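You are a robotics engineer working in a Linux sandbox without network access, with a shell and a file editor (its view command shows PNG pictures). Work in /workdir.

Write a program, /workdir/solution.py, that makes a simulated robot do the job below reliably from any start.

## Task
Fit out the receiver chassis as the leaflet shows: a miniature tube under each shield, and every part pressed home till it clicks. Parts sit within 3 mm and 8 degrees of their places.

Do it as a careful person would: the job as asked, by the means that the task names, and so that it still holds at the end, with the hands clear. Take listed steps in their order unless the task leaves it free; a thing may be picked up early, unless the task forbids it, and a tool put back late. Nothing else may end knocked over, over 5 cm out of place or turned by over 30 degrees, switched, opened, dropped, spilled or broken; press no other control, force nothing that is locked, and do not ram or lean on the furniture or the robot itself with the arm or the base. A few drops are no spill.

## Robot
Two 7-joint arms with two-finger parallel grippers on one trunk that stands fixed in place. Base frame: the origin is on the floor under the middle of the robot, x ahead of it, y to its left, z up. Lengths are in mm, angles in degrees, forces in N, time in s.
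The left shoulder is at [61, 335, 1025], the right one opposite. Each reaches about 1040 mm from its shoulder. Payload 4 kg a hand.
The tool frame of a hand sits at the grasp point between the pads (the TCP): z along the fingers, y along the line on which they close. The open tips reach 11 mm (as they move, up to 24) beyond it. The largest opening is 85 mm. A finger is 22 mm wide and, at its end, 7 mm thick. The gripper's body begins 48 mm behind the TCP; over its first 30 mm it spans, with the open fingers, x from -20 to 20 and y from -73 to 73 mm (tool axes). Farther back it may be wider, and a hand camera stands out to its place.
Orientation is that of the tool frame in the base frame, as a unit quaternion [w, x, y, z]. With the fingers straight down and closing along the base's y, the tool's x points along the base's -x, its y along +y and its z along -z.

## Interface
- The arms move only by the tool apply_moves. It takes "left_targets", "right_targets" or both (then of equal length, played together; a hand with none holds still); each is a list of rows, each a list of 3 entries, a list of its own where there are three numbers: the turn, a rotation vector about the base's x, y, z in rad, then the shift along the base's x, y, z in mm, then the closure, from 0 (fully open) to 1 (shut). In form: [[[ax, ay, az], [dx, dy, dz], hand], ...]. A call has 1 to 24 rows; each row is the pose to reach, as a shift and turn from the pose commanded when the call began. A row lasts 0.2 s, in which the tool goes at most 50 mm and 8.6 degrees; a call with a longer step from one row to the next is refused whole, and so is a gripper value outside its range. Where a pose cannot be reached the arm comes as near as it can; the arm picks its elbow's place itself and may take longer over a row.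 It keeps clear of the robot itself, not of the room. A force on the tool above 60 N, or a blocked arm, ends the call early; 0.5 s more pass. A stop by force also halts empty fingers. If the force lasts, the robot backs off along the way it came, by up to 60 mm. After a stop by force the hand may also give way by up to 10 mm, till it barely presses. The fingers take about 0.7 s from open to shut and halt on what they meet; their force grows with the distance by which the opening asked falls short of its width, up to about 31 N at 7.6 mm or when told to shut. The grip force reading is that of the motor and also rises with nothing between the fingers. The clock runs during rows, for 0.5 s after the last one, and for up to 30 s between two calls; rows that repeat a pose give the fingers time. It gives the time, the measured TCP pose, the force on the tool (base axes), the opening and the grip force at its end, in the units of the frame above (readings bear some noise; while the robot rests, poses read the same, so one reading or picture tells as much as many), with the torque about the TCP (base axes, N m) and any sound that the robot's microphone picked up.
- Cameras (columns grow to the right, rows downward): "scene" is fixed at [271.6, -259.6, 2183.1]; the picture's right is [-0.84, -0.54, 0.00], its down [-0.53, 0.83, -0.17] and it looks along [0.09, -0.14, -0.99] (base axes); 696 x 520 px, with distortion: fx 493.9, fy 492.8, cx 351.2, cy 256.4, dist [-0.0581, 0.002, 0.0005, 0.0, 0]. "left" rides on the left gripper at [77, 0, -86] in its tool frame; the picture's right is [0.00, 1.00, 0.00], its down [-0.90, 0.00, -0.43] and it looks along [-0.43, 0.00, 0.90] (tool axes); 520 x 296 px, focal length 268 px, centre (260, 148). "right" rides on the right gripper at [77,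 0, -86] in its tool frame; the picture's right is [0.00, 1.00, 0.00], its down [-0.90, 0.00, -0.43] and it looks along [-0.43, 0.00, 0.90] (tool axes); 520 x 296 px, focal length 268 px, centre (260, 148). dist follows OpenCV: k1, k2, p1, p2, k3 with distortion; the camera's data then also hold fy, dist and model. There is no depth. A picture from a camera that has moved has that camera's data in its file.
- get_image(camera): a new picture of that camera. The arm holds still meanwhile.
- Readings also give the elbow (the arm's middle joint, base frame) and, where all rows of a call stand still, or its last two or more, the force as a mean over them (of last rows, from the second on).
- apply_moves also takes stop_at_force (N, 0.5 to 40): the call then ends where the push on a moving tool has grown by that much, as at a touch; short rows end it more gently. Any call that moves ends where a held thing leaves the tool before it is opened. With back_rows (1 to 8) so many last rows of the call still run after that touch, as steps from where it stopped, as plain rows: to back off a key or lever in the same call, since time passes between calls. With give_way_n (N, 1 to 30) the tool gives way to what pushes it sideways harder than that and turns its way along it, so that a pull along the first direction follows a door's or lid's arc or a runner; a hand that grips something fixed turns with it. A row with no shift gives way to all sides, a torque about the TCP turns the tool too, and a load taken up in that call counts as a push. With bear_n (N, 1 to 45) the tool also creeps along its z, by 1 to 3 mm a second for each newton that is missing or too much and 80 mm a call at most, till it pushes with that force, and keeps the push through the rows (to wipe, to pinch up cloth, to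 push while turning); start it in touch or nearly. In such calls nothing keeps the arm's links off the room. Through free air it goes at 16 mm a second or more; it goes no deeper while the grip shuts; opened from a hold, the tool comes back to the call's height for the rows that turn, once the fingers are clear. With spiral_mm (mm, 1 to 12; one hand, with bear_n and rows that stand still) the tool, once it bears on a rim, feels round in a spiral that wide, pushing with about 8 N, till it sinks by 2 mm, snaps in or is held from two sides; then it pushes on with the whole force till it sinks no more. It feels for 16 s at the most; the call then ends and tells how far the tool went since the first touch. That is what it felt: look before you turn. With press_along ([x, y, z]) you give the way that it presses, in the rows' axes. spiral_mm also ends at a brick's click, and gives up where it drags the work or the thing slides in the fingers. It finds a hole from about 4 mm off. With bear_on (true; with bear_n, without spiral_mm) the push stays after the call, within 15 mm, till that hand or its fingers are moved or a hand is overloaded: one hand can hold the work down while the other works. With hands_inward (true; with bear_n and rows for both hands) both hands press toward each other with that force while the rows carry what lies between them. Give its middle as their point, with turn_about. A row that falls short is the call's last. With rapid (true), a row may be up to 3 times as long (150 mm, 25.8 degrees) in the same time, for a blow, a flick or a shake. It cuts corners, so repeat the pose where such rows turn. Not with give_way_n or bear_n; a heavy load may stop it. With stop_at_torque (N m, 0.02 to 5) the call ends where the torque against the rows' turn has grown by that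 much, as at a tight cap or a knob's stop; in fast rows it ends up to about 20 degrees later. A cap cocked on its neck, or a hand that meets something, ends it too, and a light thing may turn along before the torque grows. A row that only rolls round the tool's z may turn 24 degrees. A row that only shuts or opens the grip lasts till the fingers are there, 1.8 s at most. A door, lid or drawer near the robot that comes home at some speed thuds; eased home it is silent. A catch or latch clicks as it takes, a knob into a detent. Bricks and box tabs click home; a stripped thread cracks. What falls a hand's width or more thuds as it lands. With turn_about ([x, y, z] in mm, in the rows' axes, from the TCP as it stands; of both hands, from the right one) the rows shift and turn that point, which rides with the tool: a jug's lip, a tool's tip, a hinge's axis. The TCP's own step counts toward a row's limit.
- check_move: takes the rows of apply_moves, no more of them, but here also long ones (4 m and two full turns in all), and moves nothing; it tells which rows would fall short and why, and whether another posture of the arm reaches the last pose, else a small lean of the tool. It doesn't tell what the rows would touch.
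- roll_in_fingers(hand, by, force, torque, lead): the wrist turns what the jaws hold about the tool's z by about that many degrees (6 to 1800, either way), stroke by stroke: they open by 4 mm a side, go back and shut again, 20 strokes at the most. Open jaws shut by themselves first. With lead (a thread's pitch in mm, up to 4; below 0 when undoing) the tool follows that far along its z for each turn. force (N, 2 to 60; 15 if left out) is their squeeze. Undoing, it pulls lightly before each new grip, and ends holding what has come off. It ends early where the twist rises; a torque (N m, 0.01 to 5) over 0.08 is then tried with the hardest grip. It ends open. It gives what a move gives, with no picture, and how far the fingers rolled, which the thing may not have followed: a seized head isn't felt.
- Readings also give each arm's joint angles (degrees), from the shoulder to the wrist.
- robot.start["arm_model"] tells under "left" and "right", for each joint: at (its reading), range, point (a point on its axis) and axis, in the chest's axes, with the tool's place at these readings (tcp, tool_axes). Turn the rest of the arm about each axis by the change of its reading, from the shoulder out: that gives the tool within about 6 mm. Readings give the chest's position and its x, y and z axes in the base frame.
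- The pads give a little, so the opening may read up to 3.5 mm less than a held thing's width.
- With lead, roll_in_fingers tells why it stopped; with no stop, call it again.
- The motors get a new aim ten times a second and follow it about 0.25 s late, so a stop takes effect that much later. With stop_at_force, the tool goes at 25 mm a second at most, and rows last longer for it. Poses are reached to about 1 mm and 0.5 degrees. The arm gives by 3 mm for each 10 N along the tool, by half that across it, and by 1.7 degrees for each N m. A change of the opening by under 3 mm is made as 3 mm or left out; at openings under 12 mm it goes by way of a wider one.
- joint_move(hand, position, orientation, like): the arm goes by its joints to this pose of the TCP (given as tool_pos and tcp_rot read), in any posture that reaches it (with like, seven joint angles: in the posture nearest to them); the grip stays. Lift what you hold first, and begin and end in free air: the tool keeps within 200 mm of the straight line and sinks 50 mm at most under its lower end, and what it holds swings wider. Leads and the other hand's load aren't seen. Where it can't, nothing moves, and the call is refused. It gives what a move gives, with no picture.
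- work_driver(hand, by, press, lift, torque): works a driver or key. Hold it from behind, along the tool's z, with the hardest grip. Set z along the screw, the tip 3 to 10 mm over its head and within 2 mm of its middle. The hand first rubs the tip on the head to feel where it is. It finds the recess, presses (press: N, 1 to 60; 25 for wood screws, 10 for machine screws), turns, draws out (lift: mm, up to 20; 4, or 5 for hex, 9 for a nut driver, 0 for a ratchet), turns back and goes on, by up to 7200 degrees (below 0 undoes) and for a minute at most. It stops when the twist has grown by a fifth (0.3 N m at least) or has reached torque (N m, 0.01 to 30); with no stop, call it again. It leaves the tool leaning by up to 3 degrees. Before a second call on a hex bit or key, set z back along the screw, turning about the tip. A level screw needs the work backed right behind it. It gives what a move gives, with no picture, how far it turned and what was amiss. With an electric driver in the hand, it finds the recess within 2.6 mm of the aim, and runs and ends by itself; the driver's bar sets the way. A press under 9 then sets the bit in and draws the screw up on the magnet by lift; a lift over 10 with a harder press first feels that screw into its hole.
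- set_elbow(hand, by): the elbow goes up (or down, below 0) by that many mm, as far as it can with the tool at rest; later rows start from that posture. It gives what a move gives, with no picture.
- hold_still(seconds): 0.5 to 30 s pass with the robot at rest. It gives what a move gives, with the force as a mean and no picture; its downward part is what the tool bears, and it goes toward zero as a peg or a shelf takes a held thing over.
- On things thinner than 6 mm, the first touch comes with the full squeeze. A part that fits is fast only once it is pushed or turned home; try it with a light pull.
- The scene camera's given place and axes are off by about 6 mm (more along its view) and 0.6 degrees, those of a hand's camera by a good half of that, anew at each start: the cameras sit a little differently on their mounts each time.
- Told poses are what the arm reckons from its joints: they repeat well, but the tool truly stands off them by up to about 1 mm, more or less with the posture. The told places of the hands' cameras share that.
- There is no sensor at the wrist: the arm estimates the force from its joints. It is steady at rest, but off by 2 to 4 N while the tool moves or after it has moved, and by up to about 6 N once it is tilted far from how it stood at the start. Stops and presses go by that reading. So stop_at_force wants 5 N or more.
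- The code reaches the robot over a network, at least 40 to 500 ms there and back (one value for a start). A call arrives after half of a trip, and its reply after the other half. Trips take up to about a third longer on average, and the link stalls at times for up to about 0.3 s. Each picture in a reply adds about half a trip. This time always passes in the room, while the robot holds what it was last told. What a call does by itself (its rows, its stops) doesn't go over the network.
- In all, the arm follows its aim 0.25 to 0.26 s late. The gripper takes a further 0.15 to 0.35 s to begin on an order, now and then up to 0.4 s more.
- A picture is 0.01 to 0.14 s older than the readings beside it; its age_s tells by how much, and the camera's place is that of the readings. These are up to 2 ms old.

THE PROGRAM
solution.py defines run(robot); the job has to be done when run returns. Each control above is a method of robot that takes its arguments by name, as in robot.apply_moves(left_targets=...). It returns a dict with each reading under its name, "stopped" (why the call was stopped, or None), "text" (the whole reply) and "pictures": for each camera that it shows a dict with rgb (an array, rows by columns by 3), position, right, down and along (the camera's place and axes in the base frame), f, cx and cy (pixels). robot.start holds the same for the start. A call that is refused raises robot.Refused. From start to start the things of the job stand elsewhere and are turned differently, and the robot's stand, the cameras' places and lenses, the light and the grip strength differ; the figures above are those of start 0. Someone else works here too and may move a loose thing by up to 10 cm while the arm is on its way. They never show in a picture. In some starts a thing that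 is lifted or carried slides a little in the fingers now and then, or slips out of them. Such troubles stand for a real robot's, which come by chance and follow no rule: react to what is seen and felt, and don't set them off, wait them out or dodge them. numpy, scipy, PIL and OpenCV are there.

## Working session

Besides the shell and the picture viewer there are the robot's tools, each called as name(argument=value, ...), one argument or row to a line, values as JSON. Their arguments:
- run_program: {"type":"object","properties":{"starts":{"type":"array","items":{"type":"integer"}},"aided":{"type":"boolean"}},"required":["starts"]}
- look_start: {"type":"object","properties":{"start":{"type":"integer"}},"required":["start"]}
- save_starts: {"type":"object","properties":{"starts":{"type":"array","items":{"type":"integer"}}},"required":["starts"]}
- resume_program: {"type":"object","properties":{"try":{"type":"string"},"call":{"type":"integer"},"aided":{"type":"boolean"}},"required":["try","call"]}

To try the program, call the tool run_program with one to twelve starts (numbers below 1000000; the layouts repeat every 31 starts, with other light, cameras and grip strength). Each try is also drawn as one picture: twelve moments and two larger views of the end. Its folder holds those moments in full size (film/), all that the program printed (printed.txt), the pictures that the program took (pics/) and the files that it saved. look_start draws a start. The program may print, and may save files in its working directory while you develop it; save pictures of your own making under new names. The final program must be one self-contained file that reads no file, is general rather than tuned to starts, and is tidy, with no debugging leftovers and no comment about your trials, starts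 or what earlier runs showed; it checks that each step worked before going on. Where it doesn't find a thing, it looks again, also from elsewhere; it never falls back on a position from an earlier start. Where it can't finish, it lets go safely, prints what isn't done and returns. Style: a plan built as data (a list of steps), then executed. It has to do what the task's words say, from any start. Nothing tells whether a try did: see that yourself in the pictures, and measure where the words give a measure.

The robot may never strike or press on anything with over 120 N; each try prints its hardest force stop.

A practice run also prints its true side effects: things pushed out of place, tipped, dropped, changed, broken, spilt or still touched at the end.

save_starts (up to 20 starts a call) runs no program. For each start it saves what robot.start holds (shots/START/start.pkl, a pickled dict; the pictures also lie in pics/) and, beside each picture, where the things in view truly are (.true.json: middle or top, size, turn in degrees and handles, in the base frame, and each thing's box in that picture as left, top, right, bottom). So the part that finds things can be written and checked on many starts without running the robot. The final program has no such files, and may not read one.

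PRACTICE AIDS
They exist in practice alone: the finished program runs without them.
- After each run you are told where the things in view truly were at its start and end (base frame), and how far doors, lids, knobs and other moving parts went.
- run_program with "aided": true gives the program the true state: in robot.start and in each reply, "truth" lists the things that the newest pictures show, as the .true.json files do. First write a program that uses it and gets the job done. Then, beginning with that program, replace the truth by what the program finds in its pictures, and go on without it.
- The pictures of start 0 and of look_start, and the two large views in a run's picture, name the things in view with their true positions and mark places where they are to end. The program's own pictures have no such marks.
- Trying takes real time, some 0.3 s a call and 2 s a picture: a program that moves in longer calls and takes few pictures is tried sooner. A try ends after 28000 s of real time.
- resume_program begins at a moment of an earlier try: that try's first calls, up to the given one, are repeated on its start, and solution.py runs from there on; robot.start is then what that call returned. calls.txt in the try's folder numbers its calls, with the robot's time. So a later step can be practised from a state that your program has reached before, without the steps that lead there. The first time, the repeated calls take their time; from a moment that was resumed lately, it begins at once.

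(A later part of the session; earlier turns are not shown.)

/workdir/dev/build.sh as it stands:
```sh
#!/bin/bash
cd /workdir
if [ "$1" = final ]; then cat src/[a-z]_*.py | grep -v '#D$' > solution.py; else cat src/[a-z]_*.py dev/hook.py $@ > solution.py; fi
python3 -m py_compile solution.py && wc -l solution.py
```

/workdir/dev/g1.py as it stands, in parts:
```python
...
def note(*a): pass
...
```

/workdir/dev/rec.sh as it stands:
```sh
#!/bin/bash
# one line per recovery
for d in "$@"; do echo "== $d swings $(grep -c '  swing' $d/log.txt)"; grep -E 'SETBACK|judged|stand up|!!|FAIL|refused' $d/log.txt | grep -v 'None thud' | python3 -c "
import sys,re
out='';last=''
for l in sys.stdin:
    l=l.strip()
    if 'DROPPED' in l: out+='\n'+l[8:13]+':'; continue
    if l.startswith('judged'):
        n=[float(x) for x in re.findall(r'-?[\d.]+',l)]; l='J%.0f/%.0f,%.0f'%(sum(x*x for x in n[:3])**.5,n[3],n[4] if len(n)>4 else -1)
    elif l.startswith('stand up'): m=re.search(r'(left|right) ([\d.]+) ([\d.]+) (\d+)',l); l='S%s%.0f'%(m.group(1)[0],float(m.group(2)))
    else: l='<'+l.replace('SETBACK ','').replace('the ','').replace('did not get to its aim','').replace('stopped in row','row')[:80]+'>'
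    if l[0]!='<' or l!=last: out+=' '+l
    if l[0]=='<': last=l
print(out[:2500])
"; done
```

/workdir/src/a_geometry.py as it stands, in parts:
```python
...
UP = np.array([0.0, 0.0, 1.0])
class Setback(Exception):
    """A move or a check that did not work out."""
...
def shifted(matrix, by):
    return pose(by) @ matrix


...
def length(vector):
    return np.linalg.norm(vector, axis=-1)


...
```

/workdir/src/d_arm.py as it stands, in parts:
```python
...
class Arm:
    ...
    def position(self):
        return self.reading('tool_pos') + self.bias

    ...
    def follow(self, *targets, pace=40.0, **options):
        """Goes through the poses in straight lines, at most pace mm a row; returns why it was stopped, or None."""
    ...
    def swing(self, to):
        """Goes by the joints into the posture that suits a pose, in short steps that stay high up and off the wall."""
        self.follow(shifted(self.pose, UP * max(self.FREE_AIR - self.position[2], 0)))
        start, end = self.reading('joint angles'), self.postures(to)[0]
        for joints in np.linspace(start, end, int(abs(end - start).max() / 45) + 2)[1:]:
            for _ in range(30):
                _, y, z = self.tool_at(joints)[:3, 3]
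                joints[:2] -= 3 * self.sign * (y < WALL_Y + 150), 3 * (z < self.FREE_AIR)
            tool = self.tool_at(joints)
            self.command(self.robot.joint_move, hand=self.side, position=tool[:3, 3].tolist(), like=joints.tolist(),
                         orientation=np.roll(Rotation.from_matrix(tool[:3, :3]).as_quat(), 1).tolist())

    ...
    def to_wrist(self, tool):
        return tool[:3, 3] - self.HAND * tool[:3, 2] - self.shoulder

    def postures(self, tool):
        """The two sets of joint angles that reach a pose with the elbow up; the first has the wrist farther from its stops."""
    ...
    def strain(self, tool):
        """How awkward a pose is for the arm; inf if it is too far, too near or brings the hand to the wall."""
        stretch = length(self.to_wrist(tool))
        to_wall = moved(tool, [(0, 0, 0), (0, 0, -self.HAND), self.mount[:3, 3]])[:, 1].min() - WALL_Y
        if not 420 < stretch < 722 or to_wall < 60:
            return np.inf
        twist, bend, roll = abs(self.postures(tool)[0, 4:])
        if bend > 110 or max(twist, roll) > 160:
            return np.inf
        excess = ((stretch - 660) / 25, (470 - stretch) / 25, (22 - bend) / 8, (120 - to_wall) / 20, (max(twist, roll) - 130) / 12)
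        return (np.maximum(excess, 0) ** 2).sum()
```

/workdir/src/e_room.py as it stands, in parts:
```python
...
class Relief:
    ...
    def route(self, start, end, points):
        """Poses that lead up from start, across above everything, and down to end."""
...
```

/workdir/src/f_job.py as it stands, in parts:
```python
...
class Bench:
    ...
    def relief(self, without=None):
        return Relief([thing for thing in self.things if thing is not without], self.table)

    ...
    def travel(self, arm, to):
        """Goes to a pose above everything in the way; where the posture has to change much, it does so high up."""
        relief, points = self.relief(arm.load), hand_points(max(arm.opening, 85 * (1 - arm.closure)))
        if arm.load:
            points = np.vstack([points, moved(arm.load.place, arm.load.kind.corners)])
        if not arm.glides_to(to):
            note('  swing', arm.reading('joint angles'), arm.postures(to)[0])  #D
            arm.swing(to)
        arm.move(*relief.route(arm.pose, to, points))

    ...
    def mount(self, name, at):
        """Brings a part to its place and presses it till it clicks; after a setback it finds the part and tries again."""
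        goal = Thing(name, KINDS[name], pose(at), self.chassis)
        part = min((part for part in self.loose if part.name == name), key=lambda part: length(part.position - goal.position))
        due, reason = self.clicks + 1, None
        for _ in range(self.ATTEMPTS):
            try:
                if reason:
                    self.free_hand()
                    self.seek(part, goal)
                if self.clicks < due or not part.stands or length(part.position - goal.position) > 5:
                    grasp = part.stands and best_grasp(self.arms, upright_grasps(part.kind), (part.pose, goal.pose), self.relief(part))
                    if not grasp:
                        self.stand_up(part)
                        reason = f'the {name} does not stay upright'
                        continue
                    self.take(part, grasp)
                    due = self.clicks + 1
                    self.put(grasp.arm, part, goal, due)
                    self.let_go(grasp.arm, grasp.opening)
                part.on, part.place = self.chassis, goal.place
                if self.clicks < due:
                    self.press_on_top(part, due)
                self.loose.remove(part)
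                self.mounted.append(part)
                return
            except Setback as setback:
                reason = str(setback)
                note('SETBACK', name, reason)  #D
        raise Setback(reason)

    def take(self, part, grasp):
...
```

run_program(
  starts=[0,1,2,3],
  aided=true,
)

```text
start 0: the program ran to its end; ended at 1570 s after 879 calls; force stops 0; side effects: none; picture: runs/019_start0/film.png
truly, at the start (base frame, mm): filter capacitor middle [782.0, -393.0, 784.0], turned -92.0 degrees; tall glass tube middle [802.0, 130.0, 793.0], turned -93.0 degrees; short glass tube middle [780.0, -443.0, 782.0], turned -92.0 degrees; black metal tube middle [799.0, 80.0, 776.0], turned -93.0 degrees; red metal tube middle [747.0, 83.0, 776.0], turned -93.0 degrees; miniature tube middle [646.0, 138.0, 775.0], turned -93.0 degrees; tube shield middle [643.0, 88.0, 783.0], turned -93.0 degrees; miniature tube middle [695.0, 85.0, 775.0], turned -93.0 degrees; tube shield middle [698.0, 135.0, 783.0], turned -93.0 degrees; miniature tube middle [624.0, -436.0, 775.0], turned -92.0 degrees; tube shield middle [626.0, -386.0, 783.0], turned -92.0 degrees; miniature tube middle [678.0, -388.0, 775.0], turned -92.0 degrees; tube shield middle [676.0, -438.0, 783.0], turned -92.0 degrees; red coil can middle [730.0, -391.0, 777.0], turned -92.0 degrees; yellow coil can middle [750.0, 132.0, 777.0], turned -93.0 degrees; green coil can middle [728.0, -441.0, 777.0], turned -92.0 degrees
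truly, at the end (base frame, mm): filter capacitor middle [712.0, -113.0, 821.0], turned -101.0 degrees; tall glass tube middle [712.0, -160.0, 830.0], turned -90.0 degrees; short glass tube middle [712.0, -207.0, 819.0], turned -90.0 degrees; black metal tube middle [712.0, -253.0, 813.0], turned -130.0 degrees; red metal tube middle [712.0, -299.0, 813.0], turned -90.0 degrees; tube shield middle [656.0, -33.0, 816.0], turned 126.0 degrees; tube shield middle [656.0, -121.0, 816.0], turned -89.0 degrees; miniature tube middle [656.0, -297.0, 815.0], turned -90.0 degrees; tube shield middle [656.0, -209.0, 816.0], turned -90.0 degrees; miniature tube middle [656.0, -209.0, 815.0], turned -90.0 degrees; tube shield middle [656.0, -297.0, 816.0], turned -126.0 degrees; red coil can middle [656.0, -77.0, 813.0], turned -90.0 degrees; yellow coil can middle [656.0, -165.0, 813.0], turned -90.0 degrees; green coil can middle [656.0, -253.0, 813.0], turned 90.0 degrees; fluted knob middle [602.0, -255.0, 802.0], turned -69.0 degrees; fluted knob middle [602.0, -75.0, 802.0], turned -90.0 degrees
capac+ black+ minia+ shiel+ shiel+ green+ knob+ 19

start 1: the program ran to its end; ended at 2123 s after 1176 calls; force stops 0; side effects: none; picture: runs/019_start1/film.png
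truly, at the start (base frame, mm): filter capacitor middle [785.0, -427.0, 784.0], turned -94.0 degrees; tall glass tube middle [785.0, 93.0, 793.0], turned -102.0 degrees; short glass tube middle [781.0, -477.0, 782.0], turned -94.0 degrees; black metal tube middle [774.0, 44.0, 776.0], turned -102.0 degrees; red metal tube middle [723.0, 55.0, 776.0], turned -102.0 degrees; miniature tube middle [632.0, 126.0, 775.0], turned -102.0 degrees; tube shield middle [621.0, 78.0, 783.0], turned -102.0 degrees; miniature tube middle [672.0, 66.0, 775.0], turned -102.0 degrees; tube shield middle [683.0, 115.0, 783.0], turned -102.0 degrees; miniature tube middle [626.0, -465.0, 775.0], turned -94.0 degrees; tube shield middle [629.0, -415.0, 783.0], turned -94.0 degrees; miniature tube middle [681.0, -419.0, 775.0], turned -94.0 degrees; tube shield middle [678.0, -469.0, 783.0], turned -94.0 degrees; red coil can middle [733.0, -423.0, 777.0], turned -94.0 degrees; yellow coil can middle [734.0, 104.0, 777.0], turned -102.0 degrees; green coil can middle [729.0, -473.0, 777.0], turned -94.0 degrees
truly, at the end (base frame, mm): filter capacitor middle [712.0, -114.0, 821.0], turned -90.0 degrees; tall glass tube middle [712.0, -160.0, 830.0], turned -69.0 degrees; short glass tube middle [712.0, -207.0, 819.0], turned -89.0 degrees; black metal tube middle [712.0, -253.0, 813.0], turned -90.0 degrees; red metal tube middle [712.0, -299.0, 813.0], turned 48.0 degrees; tube shield middle [656.0, -33.0, 816.0], turned -90.0 degrees; tube shield middle [656.0, -121.0, 816.0], turned 23.0 degrees; miniature tube middle [656.0, -297.0, 815.0], turned -90.0 degrees; tube shield middle [656.0, -209.0, 816.0], turned -90.0 degrees; miniature tube middle [712.0, -337.0, 749.0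], turned 82.0 degrees; tube shield middle [656.0, -297.0, 816.0], turned -90.0 degrees; red coil can middle [656.0, -77.0, 813.0], turned -90.0 degrees; yellow coil can middle [656.0, -165.0, 813.0], turned -179.0 degrees; green coil can middle [656.0, -253.0, 813.0], turned -89.0 degrees; fluted knob middle [602.0, -255.0, 802.0], turned -91.0 degrees; fluted knob middle [602.0, -75.0, 802.0], turned -88.0 degrees
tall + red t+ minia FAIL there is no room to take the miniature t shiel+ red c+ knob+ 18

start 2: the program ran to its end; ended at 1386 s after 706 calls; force stops 0; side effects: none; picture: runs/019_start2/film.png
truly, at the start (base frame, mm): filter capacitor middle [749.0, -386.0, 784.0], turned -78.0 degrees; tall glass tube middle [759.0, 138.0, 793.0], turned -85.0 degrees; short glass tube middle [760.0, -435.0, 782.0], turned -78.0 degrees; black metal tube middle [763.0, 88.0, 776.0], turned -85.0 degrees; red metal tube middle [711.0, 83.0, 776.0], turned -85.0 degrees; miniature tube middle [603.0, 124.0, 775.0], turned -85.0 degrees; tube shield middle [607.0, 75.0, 783.0], turned -85.0 degrees; miniature tube middle [659.0, 79.0, 775.0], turned -85.0 degrees; tube shield middle [655.0, 129.0, 783.0], turned -85.0 degrees; miniature tube middle [607.0, -468.0, 775.0], turned -78.0 degrees; tube shield middle [597.0, -419.0, 783.0], turned -78.0 degrees; miniature tube middle [647.0, -408.0, 775.0], turned -78.0 degrees; tube shield middle [658.0, -457.0, 783.0], turned -78.0 degrees; red coil can middle [698.0, -397.0, 777.0], turned -78.0 degrees; yellow coil can middle [707.0, 133.0, 777.0], turned -85.0 degrees; green coil can middle [709.0, -446.0, 777.0], turned -78.0 degrees
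truly, at the end (base frame, mm): filter capacitor middle [712.0, -113.0, 821.0], turned -90.0 degrees; tall glass tube middle [712.0, -160.0, 830.0], turned -90.0 degrees; short glass tube middle [712.0, -207.0, 819.0], turned 152.0 degrees; black metal tube middle [712.0, -253.0, 813.0], turned -90.0 degrees; red metal tube middle [712.0, -299.0, 813.0], turned -92.0 degrees; tube shield middle [656.0, -33.0, 816.0], turned -90.0 degrees; tube shield middle [656.0, -121.0, 816.0], turned -89.0 degrees; miniature tube middle [656.0, -297.0, 815.0], turned -66.0 degrees; tube shield middle [656.0, -209.0, 816.0], turned 167.0 degrees; miniature tube middle [656.0, -209.0, 815.0], turned -90.0 degrees; tube shield middle [656.0, -297.0, 816.0], turned -90.0 degrees; red coil can middle [656.0, -77.0, 813.0], turned -90.0 degrees; yellow coil can middle [656.0, -165.0, 813.0], turned -89.0 degrees; green coil can middle [656.0, -253.0, 813.0], turned -90.0 degrees; fluted knob middle [602.0, -255.0, 802.0], turned -90.0 degrees; fluted knob middle [602.0, -75.0, 802.0], turned -90.0 degrees
short+ minia+ minia+ shiel+ yello+ knob+ 19

start 3: the program ran to its end; ended at 4158 s after 1850 calls; force stops 0; side effects: none; picture: runs/019_start3/film.png
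truly, at the start (base frame, mm): filter capacitor middle [771.0, -397.0, 784.0], turned -71.0 degrees; tall glass tube middle [758.0, 125.0, 793.0], turned -86.0 degrees; short glass tube middle [788.0, -444.0, 782.0], turned -71.0 degrees; black metal tube middle [761.0, 75.0, 776.0], turned -86.0 degrees; red metal tube middle [710.0, 71.0, 776.0], turned -86.0 degrees; miniature tube middle [602.0, 114.0, 775.0], turned -86.0 degrees; tube shield middle [606.0, 64.0, 783.0], turned -86.0 degrees; miniature tube middle [658.0, 68.0, 775.0], turned -86.0 degrees; tube shield middle [654.0, 118.0, 783.0], turned -86.0 degrees; miniature tube middle [641.0, -496.0, 775.0], turned -71.0 degrees; tube shield middle [624.0, -448.0, 783.0], turned -71.0 degrees; miniature tube middle [673.0, -431.0, 775.0], turned -71.0 degrees; tube shield middle [690.0, -478.0, 783.0], turned -71.0 degrees; red coil can middle [722.0, -414.0, 777.0], turned -71.0 degrees; yellow coil can middle [706.0, 121.0, 777.0], turned -86.0 degrees; green coil can middle [739.0, -461.0, 777.0], turned -71.0 degrees
truly, at the end (base frame, mm): filter capacitor middle [712.0, -113.0, 821.0], turned -90.0 degrees; tall glass tube middle [712.0, -160.0, 830.0], turned -90.0 degrees; short glass tube middle [712.0, -207.0, 819.0], turned -148.0 degrees; black metal tube middle [712.0, -253.0, 813.0], turned -90.0 degrees; red metal tube middle [712.0, -299.0, 813.0], turned -90.0 degrees; tube shield middle [656.0, -33.0, 816.0], turned -90.0 degrees; tube shield middle [656.0, -121.0, 816.0], turned -89.0 degrees; miniature tube middle [656.0, -297.0, 815.0], turned -109.0 degrees; tube shield middle [656.0, -209.0, 816.0], turned 64.0 degrees; miniature tube middle [656.0, -209.0, 815.0], turned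 -90.0 degrees; tube shield middle [656.0, -297.0, 816.0], turned -90.0 degrees; red coil can middle [656.0, -77.0, 813.0], turned -89.0 degrees; yellow coil can middle [656.0, -165.0, 813.0], turned 91.0 degrees; green coil can middle [656.0, -253.0, 813.0], turned -90.0 degrees; fluted knob middle [70.0, -206.0, 59.0], turned -94.0 degrees; fluted knob middle [602.0, -75.0, 802.0], turned -90.0 degrees
short+ minia+ minia+ shiel+ yello+ knob FAIL the knob is nowhere to be seen 18
```

```bash
cd /workdir && dev/rec.sh runs/019_*
```

```text
== runs/019_start0 swings 32

capac: J1/0,0
black: J6/90,75 Sl104 J2/90,94 Sr5 J2/0,0
minia: J9/90,90 Sl98 <miniature tube fingers did not close on miniature tube> <miniature tube left arm : it fell short> J2/90,90 Sl103 J3/90,90 Sl21 J2/0,0
shiel: J2/71,70 Sl7 <refused it found no way there; nothing moved> <shield left arm refused a move: it found no way there; nothing moved> <refused it found no way there; nothing moved> <shield left arm refused a move: it found no way there; nothing moved> <refused it found no way there; nothing moved> <shield left arm refused a move: it found no way there; nothing moved> J2/0,0
shiel: J1/0,0
green: J3/90,90 Sr91 J2/90,90 Sr12 <!! 1201.40 row 18 (right hand): arm was blocked; commanded pose is now measured > <green can right arm : row 18 (right hand): arm was blocked; commanded pose is no> J1/0,0
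knob : Sl84 Sl3
== runs/019_start1 swings 62

tall : <tall tube tall tube is nowhere to be seen> J55/0,0 <tall tube tall tube is not where it was> J55/0,0 J55/0,0 J39/0,0
red t: J2/90,94 Sl41 <refused it found no way there; nothing moved> <red tube left arm refused a move: it found no way there; nothing moved> J1/0,0
minia: J4/90,90 <miniature tube there is no room to take miniature tube> J4/90,90 J4/90,90 J4/90,90 J3/90,90 J4/90,90 J4/90,90 J3/90,90 J4/90,90 <FAIL miniature tube there is no room to take miniature tube>
shiel: J2/0,0 Sl10 J2/0,0
red c: J10/90,111 Sr7 J2/90,85 Sr88 J1/90,90 Sr9 J1/0,0 <yellow can yellow can is not where it was> J11/90,104 Sl33 <refused it found no way there; nothing moved> <yellow can left arm refused a move: it found no way there; nothing moved> J2/90,90 Sl6 <refused it found no way there; nothing moved> <yellow can left arm refused a move: it found no way there; nothing moved> J0/0,0
knob :
== runs/019_start2 swings 18

short: J1/90,93 Sr20 J2/0,0
minia: J2/90,90 Sl76 J1/90,90 Sl11 <refused it found no way there; nothing moved> <miniature tube left arm refused a move: it found no way there; nothing moved> J0/0,0
minia: J1/90,90 Sr28 J1/0,0
shiel: J1/46,47 Sr0 J1/0,0
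yello: J3/25,30 Sr3 J0/0,0
knob :
== runs/019_start3 swings 115

short: J1/90,93 Sr30 J1/0,0
minia: J3/0,0 <miniature tube there is no room to take miniature tube> J3/0,0 J10/25,0 Sl30 J4/90,90 Sl11 <refused it found no way there; nothing moved> <miniature tube left arm refused a move: it found no way there; nothing moved> J0/0,0
minia: J1/0,0 Sr2 J0/0,0
shiel: J2/90,90 Sr29 J1/180,180 Sl59 J3/90,90 Sl5 J3/0,0
yello: J3/90,90 Sl94 J3/90,90 Sl12 J2/0,0
knob : <knob knob is nowhere to be seen> <FAIL knob knob is nowhere to be seen>
```

```bash
cd /workdir && grep -h -B3 '^# refused' runs/019_start[0123]/calls.log | grep -E '^[lr] t' | cut -c1-150 | awk 'NR%2==0' | head -8; grep -h -B1 '^refused' runs/019_start*/log.txt | grep swing; echo; grep -B4 -A3 'was blocked' runs/019_start0/calls.log | cut -c1-200; echo; sed -n '/SETBACK tall tube DROPPED/,/take short/p' runs/019_start1/log.txt | grep -E '^seek|SETBACK|judged|^take' | cut -c1-170; grep 'T tall' runs/019_start1/calls.log | cut -c1-90
```

```text
l t=818.8 n=2 {} p=[681.7  58.2 949.5] op=24.5 F=[ 1.1  1.4 -2.9] j=[ 24.  71.  29.   1. -29. 112. -73.] None None
l t=704.4 n=0 JOINT p=[ 724.3 -224.7 1049.3] op=26.0 F=[ 0.8 -5.2  0.7] j=[ 54.  55.   6.  72. -56. -42.  -7.] None None
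l t=1917.7 n=0 JOINT p=[ 748.3 -175.2 1048.4] op=22.0 F=[ 2.  -5.4  0.9] j=[ 52.  52.   9.  76. -53. -37.  -2.] None None
l t=547.5 n=0 JOINT p=[ 708.4 -273.  1050.7] op=18.0 F=[4.1 0.2 1.9] j=[ 49.  54.  -3.  71. -45. -36.  11.] None None
  swing [30.6 70.3 30.7 32.1 -28.1 85.5 -64.5] [-20.7 63.4 0.0 97.8 88.0 -67.9 -20.1]
  swing [24.0 71.1 29.2 1.2 -28.6 111.2 -72.9] [-20.7 63.4 0.0 97.8 88.0 -67.9 -20.1]
  swing [23.9 70.6 29.2 1.2 -28.6 111.6 -72.8] [-20.7 63.4 0.0 97.8 88.0 -67.9 -20.1]
  swing [29.7 65.9 29.7 42.5 -27.7 76.6 -93.8] [63.2 71.5 0.0 87.9 -64.7 -80.8 18.6]
  swing [29.5 58.4 39.1 96.4 -108.6 45.2 -67.5] [33.4 57.3 0.0 80.0 -121.9 -63.5 49.1]
  swing [20.3 58.5 30.3 66.8 -29.3 61.8 -49.3] [63.0 73.9 0.0 86.4 -64.4 -81.2 17.7]
  swing [-8.5 62.9 -43.8 68.2 42.9 64.8 114.8] [64.1 74.9 0.0 82.3 -65.8 -80.3 20.7]
  swing [2.4 59.4 -15.7 61.2 15.3 61.4 -15.4] [64.0 75.1 0.0 82.1 -65.9 -80.0 20.7]

#   gripped 22.0
r t=1196.2 n=3 {} p=[ 569.3 -500.8  782.1] op=22.0 F=[ 0.5  1.9 -1. ] j=[ -22.   41.    1.  108.  -32.   14. -129.] None None
      T green coil can c=[ 584. -502.  765.] tilt=90 yaw=-92.0 rel=[-8.  -0.7 21.1]
#   rest 2.376668438455896
r t=1201.4 n=24 {} p=[ 671.9 -517.8  806.1] op=22.0 F=[-0.9  2.  -1.9] j=[ -48.   58.  -14.   94.  -81.   40. -161.] stopped in row 18 (right hand): the arm was blocked; the commanded pose is now the 
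      T green coil can c=[ 688. -517.  790.] tilt=51 yaw=160.0 rel=[-8.9 -0.1 21. ]
# SETBACK green can the right arm did not get to its aim: stopped in row 18 (right hand): the arm was blocked; the commanded pose is now the measured one
#   rest 1.3408873902447431
#   swing
r t=1204.7 n=6 {} p=[ 672.2 -517.2  921.1] op=22.0 F=[-0.3  1.4 -1.6] j=[ -26.   45.   22.   94.  -87.   64. -176.] None None

SETBACK tall tube DROPPED
seek tall tube [753.8 -12.4 759.5] 0.10 [773.9 46.1 814.6] [0.0 0.0 1.0] 0.07 [771.1 43.4 797.9] [-0.0 -0.0 -1.0] -0.01 [776.1 243.6 795.5] [0.0 0.0 1.0]
seek tall tube [773.9 46.1 774.0] 0.15 [771.7 45.3 810.0] [-0.0 -0.0 1.0] 0.10 [771.6 43.4 798.0] [0.0 -0.0 -1.0] 0.01 [843.7 251.0 756.4] [-1.0 0.0 -0.0]
seek tall tube [600.0 -60.0 808.0] 0.14 [770.4 44.3 810.0] [-0.0 -0.0 1.0] 0.10 [773.6 45.4 825.9] [0.0 0.1 1.0] 0.08 [770.9 43.3 798.0] [-0.0 -0.0 -1.0]
seek tall tube [780.0 -60.0 759.5] 0.14 [770.3 46.2 838.5] [-0.0 0.1 1.0] 0.11 [772.1 45.3 825.4] [0.0 0.0 1.0] 0.09 [771.1 43.7 798.0] [-0.0 -0.0 -1.0]
seek tall tube [600.0 140.0 774.0] 0.11 [770.9 44.9 825.7] [-0.0 -0.0 1.0] 0.10 [770.7 45.7 834.1] [-0.0 0.1 1.0] 0.09 [770.7 43.4 798.0] [-0.0 -0.0 -1.0]
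seek tall tube [780.0 140.0 759.5] 0.12 [770.3 44.3 827.9] [0.0 0.0 1.0] 0.10 [770.6 42.8 798.0] [-0.0 -0.0 -1.0] -0.02 [860.3 256.9 756.4] [-1.0 0.1 -0.0]
seek tall tube [600.0 -260.0 808.0] 0.12 [770.3 44.3 827.9] [0.0 0.0 1.0] 0.10 [770.6 42.8 798.0] [-0.0 -0.0 -1.0] -0.02 [860.3 256.9 756.4] [-1.0 0.1 -0.0]
seek tall tube [780.0 -260.0 759.5] 0.13 [769.0 44.6 810.0] [0.0 0.0 1.0] 0.08 [770.9 43.0 798.0] [-0.0 -0.0 -1.0] -0.02 [860.3 256.9 756.4] [-1.0 0.1 -0.0]
SETBACK tall tube the tall tube is nowhere to be seen
seek tall tube [753.8 -12.4 759.5] 0.14 [772.0 46.2 810.0] [-0.0 0.0 1.0] 0.10 [773.5 46.5 829.9] [0.1 0.1 1.0] 0.09 [771.4 44.1 798.0] [-0.0 -0.0 -1.0]
seek tall tube [772.0 46.2 774.0] 0.17 [770.4 45.3 810.0] [0.0 0.0 1.0] 0.11 [771.7 43.7 798.0] [0.0 -0.0 -1.0] 0.10 [771.9 44.6 823.1] [-0.0 0.0 1.0]
  judged [2.4 1.3 -55.0] tilt 0.00 true 0
take tall tube left [0.0 0.0 0.0] 0.20 [-1.2 -2.1 -0.0] [26.1 48.8 1.0 61.9 13.6 41.4 -27.3]
SETBACK tall tube the tall tube is not where it was
seek tall tube [769.2 43.2 774.0] 0.20 [769.2 44.0 810.0] [-0.0 0.0 1.0] 0.17 [771.2 43.3 822.5] [-0.1 -0.0 1.0] 0.10 [772.5 43.5 798.0] [-0.0 0.0 -1.0]
  judged [1.2 -0.0 -55.0] tilt 0.00 true 0
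take tall tube left [0.0 0.0 0.0] 0.10 [-0.6 0.8 -0.0] [13.8 51.0 -25.2 62.1 39.7 45.2 -37.8]
SETBACK tall tube the tall tube is not where it was
seek tall tube [768.6 44.8 774.0] 0.18 [770.1 44.6 810.0] [-0.0 0.0 1.0] 0.13 [769.8 44.3 825.2] [-0.1 0.0 1.0] 0.11 [771.1 43.8 798.0] [-0.0 0.0 -1.0]
  judged [2.1 0.6 -55.0] tilt 0.00 true 0
take tall tube left [0.0 0.0 0.0] 0.20 [-0.1 -0.9 -0.0] [-2.6 61.6 -62.3 62.2 -113.7 -55.1 150.1]
SETBACK tall tube the tall tube is not where it was
seek tall tube [770.0 43.7 774.0] 0.20 [770.7 43.1 826.1] [0.0 0.0 1.0] 0.07 [773.4 41.6 798.0] [0.0 0.0 -1.0] -0.02 [712.4 -160.2 841.5] [-0.0 -0.0 1.0]
  judged [2.7 -0.9 -38.9] tilt 0.00 true 0
take tall tube right [0.0 0.0 0.0] 0.26 [-1.0 -0.7 0.0] [26.9 53.1 -1.0 51.0 0.3 45.9 1.1]
take short tube right [0.1 -0.2 0.2] 0.85 [-0.3 0.0 -0.0] [-27.1 61.7 -18.5 41.2 -7.0 67.7 67.9]
      T tall glass tube c=[785.  93. 793.] tilt=0 yaw=-102.0 rel=[-303.9  359.5  256.5]
      T tall glass tube c=[784.  93. 811.] tilt=0 yaw=-102.0 rel=[-12.2   0.8  31.6]
      T tall glass tube c=[775.  64. 932.] tilt=0 yaw=-101.0 rel=[-12.4  -0.1  31. ]
      T tall glass tube c=[768.  44. 859.] tilt=0 yaw=-93.0 rel=[-13.8 -31.5 119.8]
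      T tall glass tube c=[769.  42. 859.] tilt=0 yaw=-93.0 rel=[ 9.2  0.4 -1.7]
      T tall glass tube c=[769.  43. 877.] tilt=0 yaw=-93.0 rel=[ 9.3 -0.6 -1.6]
      T tall glass tube c=[ 712. -162.  901.] tilt=1 yaw=-71.0 rel=[ 9.2  0.3 -1.2]
      T tall glass tube c=[ 711. -160.  889.] tilt=0 yaw=-71.0 rel=[ 9.5  0.3 -1.1]
      T tall glass tube c=[ 712. -161.  883.] tilt=0 yaw=-71.0 rel=[ 9.5  0.2 -1.1]
      T tall glass tube c=[ 712. -160.  867.] tilt=0 yaw=-71.0 rel=[ 9.3  0.3 -1.2]
      T tall glass tube c=[ 711. -161.  865.] tilt=0 yaw=-71.0 rel=[ 8.9  0.9 -1.4]
      T tall glass tube c=[ 711. -161.  862.] tilt=0 yaw=-71.0 rel=[ 9.2  0.7 -1.6]
      T tall glass tube c=[ 712. -160.  831.] tilt=0 yaw=-69.0 rel=[-5.9  0.7 27.2]
```

```bash
cd /workdir && python3 - <<'E'
def sub(s, a, b):
    assert s.count(a) == 1, (s.count(a), a)
    return s.replace(a, b)
def between(s, a, b): return s[s.index(a):s.index(b)]
p='src/d_arm.py'; s=open(p).read()
s=sub(s,"        self.follow(shifted(self.pose, UP * max(self.FREE_AIR - self.position[2], 0)))\n","")
s=sub(s,"        twist, bend, roll = abs(self.postures(tool)[0, 4:])\n","        joints = self.postures(tool)[0]\n        twist, bend, roll = abs(joints[4:])\n")
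s=sub(s,"        excess = ((stretch - 660) / 25, (470 - stretch) / 25, (22 - bend) / 8, (120 - to_wall) / 20, (max(twist, roll) - 130) / 12)\n        return (np.maximum(excess, 0) ** 2).sum()\n",
'''        excess = ((stretch - 660) / 25, (470 - stretch) / 25, (120 - to_wall) / 20,
                  (joints[0] - 42) / 4, (22 - bend) / 8, (max(twist, roll) - 130) / 12)
        return (np.maximum(excess, 0) ** 2).sum()

    def drawn_in(self):
        """A pose near the present one that is high above the work and well within reach."""
        tool = shifted(self.pose, UP * max(self.FREE_AIR - self.position[2], 0))
        wrist = self.to_wrist(tool)
        radius = np.sqrt(np.clip(length(wrist), 450, 660) ** 2 - wrist[2] ** 2)
        return shifted(tool, (radius / length(wrist[:2]) - 1) * wrist * (1, 1, 0))
''')
open(p,'w').write(s)
p='src/f_job.py'; s=open(p).read()
s=sub(s,"            arm.swing(to)\n","            arm.follow(*relief.route(arm.pose, arm.drawn_in(), points))\n            arm.swing(to)\n")
s=sub(s,"        due, reason = self.clicks + 1, None\n        for _ in range(self.ATTEMPTS):\n            try:\n                if reason:","        due, reasons = self.clicks + 1, []\n        for attempt in range(self.ATTEMPTS):\n            try:\n                if attempt:")
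s=sub(s,"                        reason = f'the {name} does not stay upright'\n","")
s=sub(s,'''                reason = str(setback)
                note('SETBACK', name, reason)  #D
        raise Setback(reason)
''','''                note('SETBACK', name, setback)  #D
                reasons.append(str(setback))
                if reasons.count(reasons[-1]) > 3:
                    raise
        raise Setback(f'the {name} could not be brought to its place')
''')
open(p,'w').write(s)
E
dev/build.sh
```

```text
1328 solution.py
```

run_program(
  starts=[54,65,70,71],
  aided=true,
)

```text
start 54: the program ran to its end; ended at 611 s after 338 calls; force stops 0; side effects: none; picture: runs/020_start54/film.png
truly, at the start (base frame, mm): filter capacitor middle [771.0, -396.0, 784.0], turned -90.0 degrees; tall glass tube middle [778.0, 134.0, 793.0], turned -85.0 degrees; short glass tube middle [771.0, -446.0, 782.0], turned -90.0 degrees; black metal tube middle [782.0, 84.0, 776.0], turned -85.0 degrees; red metal tube middle [730.0, 80.0, 776.0], turned -85.0 degrees; miniature tube middle [622.0, 122.0, 775.0], turned -85.0 degrees; tube shield middle [626.0, 72.0, 783.0], turned -85.0 degrees; miniature tube middle [678.0, 76.0, 775.0], turned -85.0 degrees; tube shield middle [674.0, 126.0, 783.0], turned -85.0 degrees; miniature tube middle [615.0, -447.0, 775.0], turned -90.0 degrees; tube shield middle [615.0, -397.0, 783.0], turned -90.0 degrees; miniature tube middle [667.0, -397.0, 775.0], turned -90.0 degrees; tube shield middle [667.0, -447.0, 783.0], turned -90.0 degrees; red coil can middle [719.0, -397.0, 777.0], turned -90.0 degrees; yellow coil can middle [726.0, 130.0, 777.0], turned -85.0 degrees; green coil can middle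 [719.0, -447.0, 777.0], turned -90.0 degrees
truly, at the end (base frame, mm): filter capacitor middle [712.0, -113.0, 821.0], turned -95.0 degrees; tall glass tube middle [712.0, -160.0, 830.0], turned -91.0 degrees; short glass tube middle [712.0, -207.0, 819.0], turned -90.0 degrees; black metal tube middle [712.0, -253.0, 813.0], turned -91.0 degrees; red metal tube middle [712.0, -299.0, 813.0], turned -90.0 degrees; miniature tube middle [621.0, 125.0, 775.0], turned -84.0 degrees; tube shield middle [626.0, 76.0, 783.0], turned -85.0 degrees; miniature tube middle [662.0, 247.0, 767.0], turned 162.0 degrees; tube shield middle [673.0, 131.0, 783.0], turned -85.0 degrees; miniature tube middle [615.0, -447.0, 775.0], turned -90.0 degrees; tube shield middle [615.0, -397.0, 783.0], turned -90.0 degrees; miniature tube middle [667.0, -397.0, 775.0], turned -90.0 degrees; tube shield middle [667.0, -447.0, 783.0], turned -90.0 degrees; red coil can middle [719.0, -397.0, 777.0], turned -90.0 degrees; yellow coil can middle [725.0, 136.0, 777.0], turned -85.0 degrees; green coil can middle [719.0, -447.0, 777.0], turned -90.0 degrees
Stopped: the miniature tube does not go in. Not mounted: miniature tube, miniature tube, miniature tube, miniature tube, shield, shield, shield, shield, red can, yellow can, green can, knob, knob, knob.

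start 65: the program ran to its end; ended at 661 s after 390 calls; force stops 0; side effects: none; picture: runs/020_start65/film.png
truly, at the start (base frame, mm): filter capacitor middle [771.0, -397.0, 784.0], turned -71.0 degrees; tall glass tube middle [758.0, 125.0, 793.0], turned -86.0 degrees; short glass tube middle [788.0, -444.0, 782.0], turned -71.0 degrees; black metal tube middle [761.0, 75.0, 776.0], turned -86.0 degrees; red metal tube middle [710.0, 71.0, 776.0], turned -86.0 degrees; miniature tube middle [602.0, 114.0, 775.0], turned -86.0 degrees; tube shield middle [606.0, 64.0, 783.0], turned -86.0 degrees; miniature tube middle [658.0, 68.0, 775.0], turned -86.0 degrees; tube shield middle [654.0, 118.0, 783.0], turned -86.0 degrees; miniature tube middle [641.0, -496.0, 775.0], turned -71.0 degrees; tube shield middle [624.0, -448.0, 783.0], turned -71.0 degrees; miniature tube middle [673.0, -431.0, 775.0], turned -71.0 degrees; tube shield middle [690.0, -478.0, 783.0], turned -71.0 degrees; red coil can middle [722.0, -414.0, 777.0], turned -71.0 degrees; yellow coil can middle [706.0, 121.0, 777.0], turned -86.0 degrees; green coil can middle [739.0, -461.0, 777.0], turned -71.0 degrees
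truly, at the end (base frame, mm): filter capacitor middle [712.0, -113.0, 821.0], turned -90.0 degrees; tall glass tube middle [712.0, -160.0, 830.0], turned -87.0 degrees; short glass tube middle [712.0, -207.0, 819.0], turned -93.0 degrees; black metal tube middle [712.0, -253.0, 813.0], turned -90.0 degrees; red metal tube middle [712.0, -299.0, 813.0], turned -93.0 degrees; miniature tube middle [656.0, -121.0, 815.0], turned -90.0 degrees; tube shield middle [656.0, -33.0, 816.0], turned -90.0 degrees; miniature tube middle [656.0, -33.0, 815.0], turned -90.0 degrees; tube shield middle [656.0, -121.0, 816.0], turned -90.0 degrees; miniature tube middle [656.0, -297.0, 815.0], turned -90.0 degrees; tube shield middle [656.0, -209.0, 816.0], turned -90.0 degrees; miniature tube middle [656.0, -209.0, 815.0], turned -89.0 degrees; tube shield middle [656.0, -297.0, 816.0], turned -90.0 degrees; red coil can middle [656.0, -77.0, 813.0], turned -90.0 degrees; yellow coil can middle [656.0, -165.0, 813.0], turned -90.0 degrees; green coil can middle [656.0, -253.0, 813.0], turned -89.0 degrees

start 70: the program ran to its end; ended at 1121 s after 512 calls; force stops 0; side effects: none; picture: runs/020_start70/film.png
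truly, at the start (base frame, mm): filter capacitor middle [747.0, -397.0, 784.0], turned -79.0 degrees; tall glass tube middle [806.0, 132.0, 793.0], turned -87.0 degrees; short glass tube middle [757.0, -446.0, 782.0], turned -79.0 degrees; black metal tube middle [808.0, 82.0, 776.0], turned -87.0 degrees; red metal tube middle [756.0, 80.0, 776.0], turned -87.0 degrees; miniature tube middle [650.0, 125.0, 775.0], turned -87.0 degrees; tube shield middle [652.0, 75.0, 783.0], turned -87.0 degrees; miniature tube middle [704.0, 77.0, 775.0], turned -87.0 degrees; tube shield middle [702.0, 127.0, 783.0], turned -87.0 degrees; miniature tube middle [604.0, -476.0, 775.0], turned -79.0 degrees; tube shield middle [594.0, -427.0, 783.0], turned -79.0 degrees; miniature tube middle [645.0, -417.0, 775.0], turned -79.0 degrees; tube shield middle [655.0, -466.0, 783.0], turned -79.0 degrees; red coil can middle [696.0, -407.0, 777.0], turned -79.0 degrees; yellow coil can middle [754.0, 129.0, 777.0], turned -87.0 degrees; green coil can middle [706.0, -456.0, 777.0], turned -79.0 degrees
truly, at the end (base frame, mm): filter capacitor middle [712.0, -114.0, 821.0], turned -93.0 degrees; tall glass tube middle [712.0, -160.0, 830.0], turned -89.0 degrees; short glass tube middle [712.0, -207.0, 819.0], turned -89.0 degrees; black metal tube middle [903.0, 307.0, 755.0], turned 44.0 degrees; red metal tube middle [756.0, 80.0, 776.0], turned -87.0 degrees; miniature tube middle [650.0, 125.0, 775.0], turned -87.0 degrees; tube shield middle [652.0, 75.0, 783.0], turned -87.0 degrees; miniature tube middle [704.0, 77.0, 775.0], turned -87.0 degrees; tube shield middle [702.0, 127.0, 783.0], turned -87.0 degrees; miniature tube middle [604.0, -476.0, 775.0], turned -79.0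 degrees; tube shield middle [594.0, -427.0, 783.0], turned -79.0 degrees; miniature tube middle [645.0, -417.0, 775.0], turned -79.0 degrees; tube shield middle [655.0, -466.0, 783.0], turned -79.0 degrees; red coil can middle [696.0, -407.0, 777.0], turned -79.0 degrees; yellow coil can middle [754.0, 129.0, 777.0], turned -87.0 degrees; green coil can middle [706.0, -456.0, 777.0], turned -79.0 degrees
Stopped: the black tube is nowhere to be seen. Not mounted: black tube, red tube, miniature tube, miniature tube, miniature tube, miniature tube, shield, shield, shield, shield, red can, yellow can, green can, knob, knob, knob.

start 71: the program ran to its end; ended at 622 s after 398 calls; force stops 0; side effects: none; picture: runs/020_start71/film.png
truly, at the start (base frame, mm): filter capacitor middle [759.0, -377.0, 784.0], turned -90.0 degrees; tall glass tube middle [807.0, 115.0, 793.0], turned -92.0 degrees; short glass tube middle [759.0, -427.0, 782.0], turned -90.0 degrees; black metal tube middle [805.0, 65.0, 776.0], turned -92.0 degrees; red metal tube middle [753.0, 66.0, 776.0], turned -92.0 degrees; miniature tube middle [651.0, 119.0, 775.0], turned -92.0 degrees; tube shield middle [649.0, 69.0, 783.0], turned -92.0 degrees; miniature tube middle [701.0, 68.0, 775.0], turned -92.0 degrees; tube shield middle [703.0, 118.0, 783.0], turned -92.0 degrees; miniature tube middle [603.0, -425.0, 775.0], turned -90.0 degrees; tube shield middle [603.0, -376.0, 783.0], turned -90.0 degrees; miniature tube middle [655.0, -376.0, 775.0], turned -90.0 degrees; tube shield middle [655.0, -426.0, 783.0], turned -90.0 degrees; red coil can middle [707.0, -376.0, 777.0], turned -90.0 degrees; yellow coil can middle [755.0, 116.0, 777.0], turned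 -92.0 degrees; green coil can middle [707.0, -426.0, 777.0], turned -90.0 degrees
truly, at the end (base frame, mm): filter capacitor middle [712.0, -113.0, 821.0], turned -90.0 degrees; tall glass tube middle [712.0, -160.0, 830.0], turned -87.0 degrees; short glass tube middle [712.0, -207.0, 819.0], turned -90.0 degrees; black metal tube middle [712.0, -253.0, 813.0], turned -90.0 degrees; red metal tube middle [712.0, -299.0, 813.0], turned -89.0 degrees; miniature tube middle [656.0, -121.0, 815.0], turned -86.0 degrees; tube shield middle [656.0, -33.0, 816.0], turned -90.0 degrees; miniature tube middle [656.0, -33.0, 815.0], turned -90.0 degrees; tube shield middle [656.0, -121.0, 816.0], turned -89.0 degrees; miniature tube middle [656.0, -297.0, 815.0], turned -90.0 degrees; tube shield middle [656.0, -209.0, 816.0], turned -90.0 degrees; miniature tube middle [656.0, -209.0, 815.0], turned -90.0 degrees; tube shield middle [656.0, -297.0, 816.0], turned -90.0 degrees; red coil can middle [656.0, -77.0, 813.0], turned -90.0 degrees; yellow coil can middle [656.0, -165.0, 813.0], turned -90.0 degrees; green coil can middle [656.0, -253.0, 813.0], turned -89.0 degrees
```

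```bash
cd /workdir && dev/rec.sh runs/020_*; grep -h '  swing' runs/020_start7*/log.txt
```

```text
== runs/020_start54 swings 9
 <miniature tube miniature tube does not go in> J8/0,0 J4/0,0 J4/0,0
== runs/020_start65 swings 0

== runs/020_start70 swings 31
 <!! 151.80 row 6 (right hand): held thing left tool; commanded pose is now measur> <black tube black tube slipped out of fingers> J1/90,94 Sl14 <!! 223.00 stopped (left hand): held thing left tool; commanded pose is now measu> <black tube black tube slipped out of fingers> <black tube black tube is nowhere to be seen>
== runs/020_start71 swings 0

  swing [-21.4 73.8 -80.1 72.2 59.6 41.8 17.0] [23.9 44.4 0.0 73.2 -7.6 27.8 11.8]
  swing [-33.7 80.8 -93.2 66.4 60.5 57.0 32.2] [21.8 40.6 0.0 79.2 25.5 29.6 -40.7]
  swing [11.2 65.4 3.1 43.6 -12.6 55.7 -92.3] [-20.6 80.7 0.0 53.6 111.7 -97.3 -42.4]
  swing [3.2 50.6 -47.2 61.4 34.9 80.8 46.1] [15.9 38.8 0.0 70.4 -0.0 70.9 -105.9]
  swing [-37.6 80.6 -93.8 73.5 62.0 55.5 28.6] [31.6 47.6 0.0 65.0 37.8 55.5 -80.2]
  swing [29.4 40.7 15.5 60.3 -10.1 80.0 -105.9] [30.9 48.5 0.0 44.5 0.0 87.0 59.1]
  swing [54.2 42.7 34.8 95.2 7.7 8.7 -42.4] [1.0 47.1 0.0 77.5 -58.2 45.5 98.2]
  swing [-1.1 47.2 -2.6 77.4 -56.2 44.6 98.1] [43.2 54.1 0.0 62.0 51.2 60.3 -98.5]
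  swing [-14.0 49.1 -61.4 66.4 41.9 86.2 50.4] [2.9 34.1 0.0 71.7 0.0 74.2 -92.9]
  swing [1.3 53.0 -54.7 61.3 41.1 83.4 42.4] [15.9 38.8 0.0 70.4 -0.0 70.9 -105.9]
  swing [-37.9 80.4 -93.3 73.9 61.6 54.9 29.1] [5.2 34.9 0.0 102.2 92.3 -17.2 -74.4]
  swing [4.1 35.2 -0.5 101.9 91.8 -17.7 -73.1] [-17.1 4.0 0.0 107.3 -10.1 45.1 22.8]
  swing [18.3 41.0 -8.3 59.6 5.3 79.7 -115.7] [30.9 48.5 0.0 44.5 0.0 87.0 59.1]
  swing [-28.4 65.1 -65.9 76.2 31.5 34.7 38.9] [43.2 54.1 0.0 62.0 51.2 60.3 -98.5]
  swing [35.0 33.0 0.0 95.5 59.9 47.5 -105.8] [-15.3 37.8 0.0 86.4 -54.7 56.9 107.2]
  swing [20.7 36.5 16.1 68.3 -9.7 76.5 84.8] [2.9 34.1 0.0 71.7 0.0 74.2 -92.9]
  swing [47.9 44.6 37.0 92.5 27.5 24.2 -78.6] [-18.5 50.8 0.0 69.4 -52.0 61.5 105.4]
  swing [9.2 46.6 -31.3 61.5 22.9 77.5 53.1] [15.9 38.8 0.0 70.4 -0.0 70.9 -105.9]
  swing [-37.9 79.8 -92.4 73.9 60.5 54.2 29.3] [31.6 47.6 0.0 65.0 37.8 55.5 -80.2]
  swing [41.4 6.2 66.4 108.6 -21.1 47.4 35.2] [35.8 26.3 0.0 90.0 20.5 44.9 -48.0]
  swing [21.8 50.3 -25.8 44.9 19.9 87.7 50.7] [22.9 40.7 0.0 59.6 0.0 79.7 -112.9]
  swing [-18.7 38.2 -4.9 85.7 128.6 -55.3 -74.7] [7.5 48.9 0.0 43.7 -9.6 80.1 53.5]
  swing [-27.3 63.7 -63.4 75.5 27.8 34.9 41.2] [43.2 54.1 0.0 62.0 51.2 60.3 -98.5]
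  swing [42.7 46.5 60.7 94.0 109.1 -38.1 -133.2] [-17.1 4.0 0.0 107.3 -10.1 45.1 22.8]
  swing [1.7 52.9 -53.7 60.7 40.5 83.6 43.5] [15.9 38.8 0.0 70.4 -0.0 70.9 -105.9]
  swing [-37.9 79.8 -92.6 73.9 61.0 54.5 29.2] [31.6 47.6 0.0 65.0 37.8 55.5 -80.2]
  swing [26.5 40.5 9.0 60.0 -5.7 79.8 -108.9] [30.9 48.5 0.0 44.5 0.0 87.0 59.1]
  swing [-27.9 64.5 -64.8 76.1 30.6 34.5 39.3] [43.2 54.1 0.0 62.0 51.2 60.3 -98.5]
  swing [34.3 33.1 -1.0 95.4 60.6 47.8 -106.1] [-15.3 37.8 0.0 86.2 -54.6 57.0 107.2]
  swing [20.9 36.2 16.2 68.9 -9.6 75.8 84.6] [2.9 34.1 0.0 71.7 0.0 74.2 -92.9]
  swing [48.6 45.0 38.0 92.5 26.4 23.9 -78.4] [-18.5 50.8 0.0 69.4 -52.0 61.5 105.4]
```

```bash
cd /workdir && sed -n '/^take miniature/,$p' runs/020_start54/log.txt | grep -v '    press\|swing' | cut -c1-150 | head -24; echo; awk '/# take miniature/{n++} n==1' runs/020_start54/calls.log | cut -c1-175 | head -32
```

```text
take miniature tube left [0.9 -0.4 0.2] 0.39 [-1.5 0.6 0.0] [14.8 50.3 -22.4 67.3 31.0 55.3 -48.8]
  gripped [-0.3 0.0 -0.1] 18.40 [24.0] [1.9 -0.7 2.6]
  confirm chassis 0.97
  hover [-3.8 -0.4 1.5] 18.40 [25.3 54.6 -23.1 59.3 32.8 59.6 -52.8]
  aimed [0.0 0.3 9.8] [1.1 -0.8 1.7]
  in True [0.4 -0.4 6.5] [-0.2 0.9 1.4] False
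  home [-0.5 1.7 6.3] [1.4 -0.7 0.0] False
SETBACK miniature tube the miniature tube does not go in
  rest 2.68 [660.0 235.8 792.7]
  down True [0.2 -0.2 -0.7] [15.7 58.0 -0.2 62.5 16.6 64.9 -113.9]
seek miniature tube [660.2 239.8 761.3] 0.44 [829.9 68.5 770.9] [0.2 -0.4 0.9] 0.33 [837.4 53.8 750.2] [-0.5 0.9 0.0] 0.32 [828.1 71.3 764.8] [-0.0 -0
seek miniature tube [829.9 68.5 761.3] 0.24 [736.8 -70.3 820.5] [0.0 -0.0 1.0] 0.24 [733.1 -84.6 799.0] [0.0 1.0 -0.0] 0.22 [737.1 -69.9 813.5] [-0.0 
seek miniature tube [736.8 -70.3 810.0] 0.17 [660.9 239.7 777.8] [0.0 0.0 1.0] 0.13 [732.2 -37.1 799.0] [-0.1 1.0 0.0] 0.08 [656.8 239.3 764.8] [-0.0 
  judged [-2.1 -1.3 7.3] tilt 0.00 true 0
take miniature tube left [0.0 0.0 0.0] 0.68 [-3.8 -0.4 0.0] [-0.8 44.5 -24.6 81.8 36.2 50.0 -62.0]
  gripped [0.5 -0.3 1.1] 18.40 [23.5] [1.6 -0.8 4.3]
  confirm chassis 0.98
  hover [-0.4 0.1 0.0] 18.40 [23.2 56.0 -29.7 59.0 39.2 62.1 -58.0]
  aimed [0.5 -0.3 13.0] [0.9 -0.2 2.7]
  in True [0.4 -0.2 12.9] [0.9 0.4 0.3] False
  home [-2.3 0.9 12.9] [0.4 -1.2 0.1] False
SETBACK miniature tube the miniature tube does not go in
  rest 2.70 [660.0 236.4 789.9]
  down True [0.8 0.2 5.9] [12.3 57.9 -7.5 62.5 23.1 66.1 -117.0]

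# take miniature tube left
l t=207.1 n=2 {} p=[674.6  76.1 834.5] op=25.2 F=[2.  0.  2.1] j=[ 16.  53. -20.  69.  32.  51. -52.] None None
l t=209.2 n=7 {'stop_at_force': 8} p=[673.3  76.3 800.4] op=25.2 F=[2.  1.1 1.4] j=[ 16.  55. -20.  71.  34.  47. -55.] None None
      T miniature tube c=[678.  78. 775.] tilt=3 yaw=-83.0 rel=[-2.1 -1.  25.8]
l t=210.7 n=1 {} p=[673.5  76.3 800.7] op=18.4 F=[ 1.9 -0.7  2.6] j=[ 16.  55. -20.  71.  34.  47. -55.] None None
      T miniature tube c=[622. 125. 775.] tilt=0 yaw=-85.0 rel=[-50.4 -54.6  12.8]
      T tube shield c=[626.  76. 783.] tilt=0 yaw=-85.0 rel=[-50.2  -5.5   4.5]
      T miniature tube c=[677.  81. 776.] tilt=1 yaw=-83.0 rel=[-2.7 -4.2 24.9]
      T tube shield c=[673. 130. 783.] tilt=0 yaw=-85.0 rel=[  1.1 -53.3  18.7]
      T yellow coil can c=[725. 136. 777.] tilt=0 yaw=-85.0 rel=[ 50.  -52.9  38.4]
#   gripped 18.4
l t=212.0 n=3 {} p=[673.7  75.8 813.8] op=18.4 F=[ 1.2 -1.9  1.7] j=[ 16.  54. -20.  71.  34.  48. -54.] None None
      T miniature tube c=[677.  81. 789.] tilt=1 yaw=-83.0 rel=[-2.9 -4.7 25. ]
l t=214.1 n=6 {} p=[648.8 -33.5 866.4] op=18.4 F=[ 1.7 -0.9  1.1] j=[ 25.  55. -23.  59.  33.  60. -53.] None None
      T miniature tube c=[652. -29. 842.] tilt=1 yaw=-89.0 rel=[-3.3 -4.5 24.4]
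#   confirm chassis 0.9748427672955975
#   hover 18.4
l t=215.5 n=2 {} p=[646.2 -33.4 858. ] op=18.4 F=[ 1.1 -0.8  1.7] j=[ 26.  55. -22.  60.  33.  59. -55.] None None
      T miniature tube c=[650. -28. 833.] tilt=1 yaw=-88.0 rel=[-2.7 -5.2 25.2]
l t=216.8 n=3 {'stop_at_force': 6} p=[645.4 -33.6 850.4] op=18.4 F=[ 0.7 -0.1  2.2] j=[ 26.  55. -22.  61.  33.  58. -56.] None None
      T miniature tube c=[649. -29. 826.] tilt=1 yaw=-88.0 rel=[-3.  -4.4 24.5]
#   aimed
l t=218.8 n=6 {'stop_at_force': 6} p=[646.1 -34.  847.1] op=18.4 F=[0.9 0.1 3.1] j=[ 26.  56. -22.  61.  33.  58. -56.] stopped in row 6 (left hand): the force on the tool cha
      T miniature tube c=[650. -29. 822.] tilt=1 yaw=-88.0 rel=[-2.7 -4.9 25.3]
#   in True
l t=219.7 n=1 {} p=[646.  -33.2 847. ] op=18.4 F=[ 1.9 -0.6  5.1] j=[ 26.  55. -22.  61.  33.  57. -56.] None None
l t=220.6 n=1 {} p=[645.8 -33.2 847. ] op=18.4 F=[ 2.  -0.3  8.3] j=[ 26.  55. -22.  62.  33.  57. -56.] None None
l t=221.5 n=1 {} p=[645.7 -33.1 847. ] op=18.4 F=[ 1.8 -1.1 11.2] j=[ 26.  55. -22.  62.  33.  56. -56.] None None
l t=222.3 n=1 {} p=[645.6 -33.1 847. ] op=18.4 F=[ 1.2  0.2 15.1] j=[ 26.  55. -21.  62.  33.  56. -56.] None None
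l t=223.2 n=1 {} p=[645.6 -33.1 847. ] op=18.4 F=[ 0.   1.2 18.7] j=[ 26.  55. -21.  62.  33.  56. -56.] None None
l t=224.1 n=1 {} p=[645.2 -33.1 846.9] op=18.4 F=[ 0.8  0.8 21.6] j=[ 26.  55. -21.  63.  33.  55. -57.] None None
l t=225.0 n=1 {} p=[645.3 -33.  846.9] op=18.4 F=[-0.2  1.5 25.2] j=[ 26.  55. -21.  63.  33.  55. -57.] None None
```

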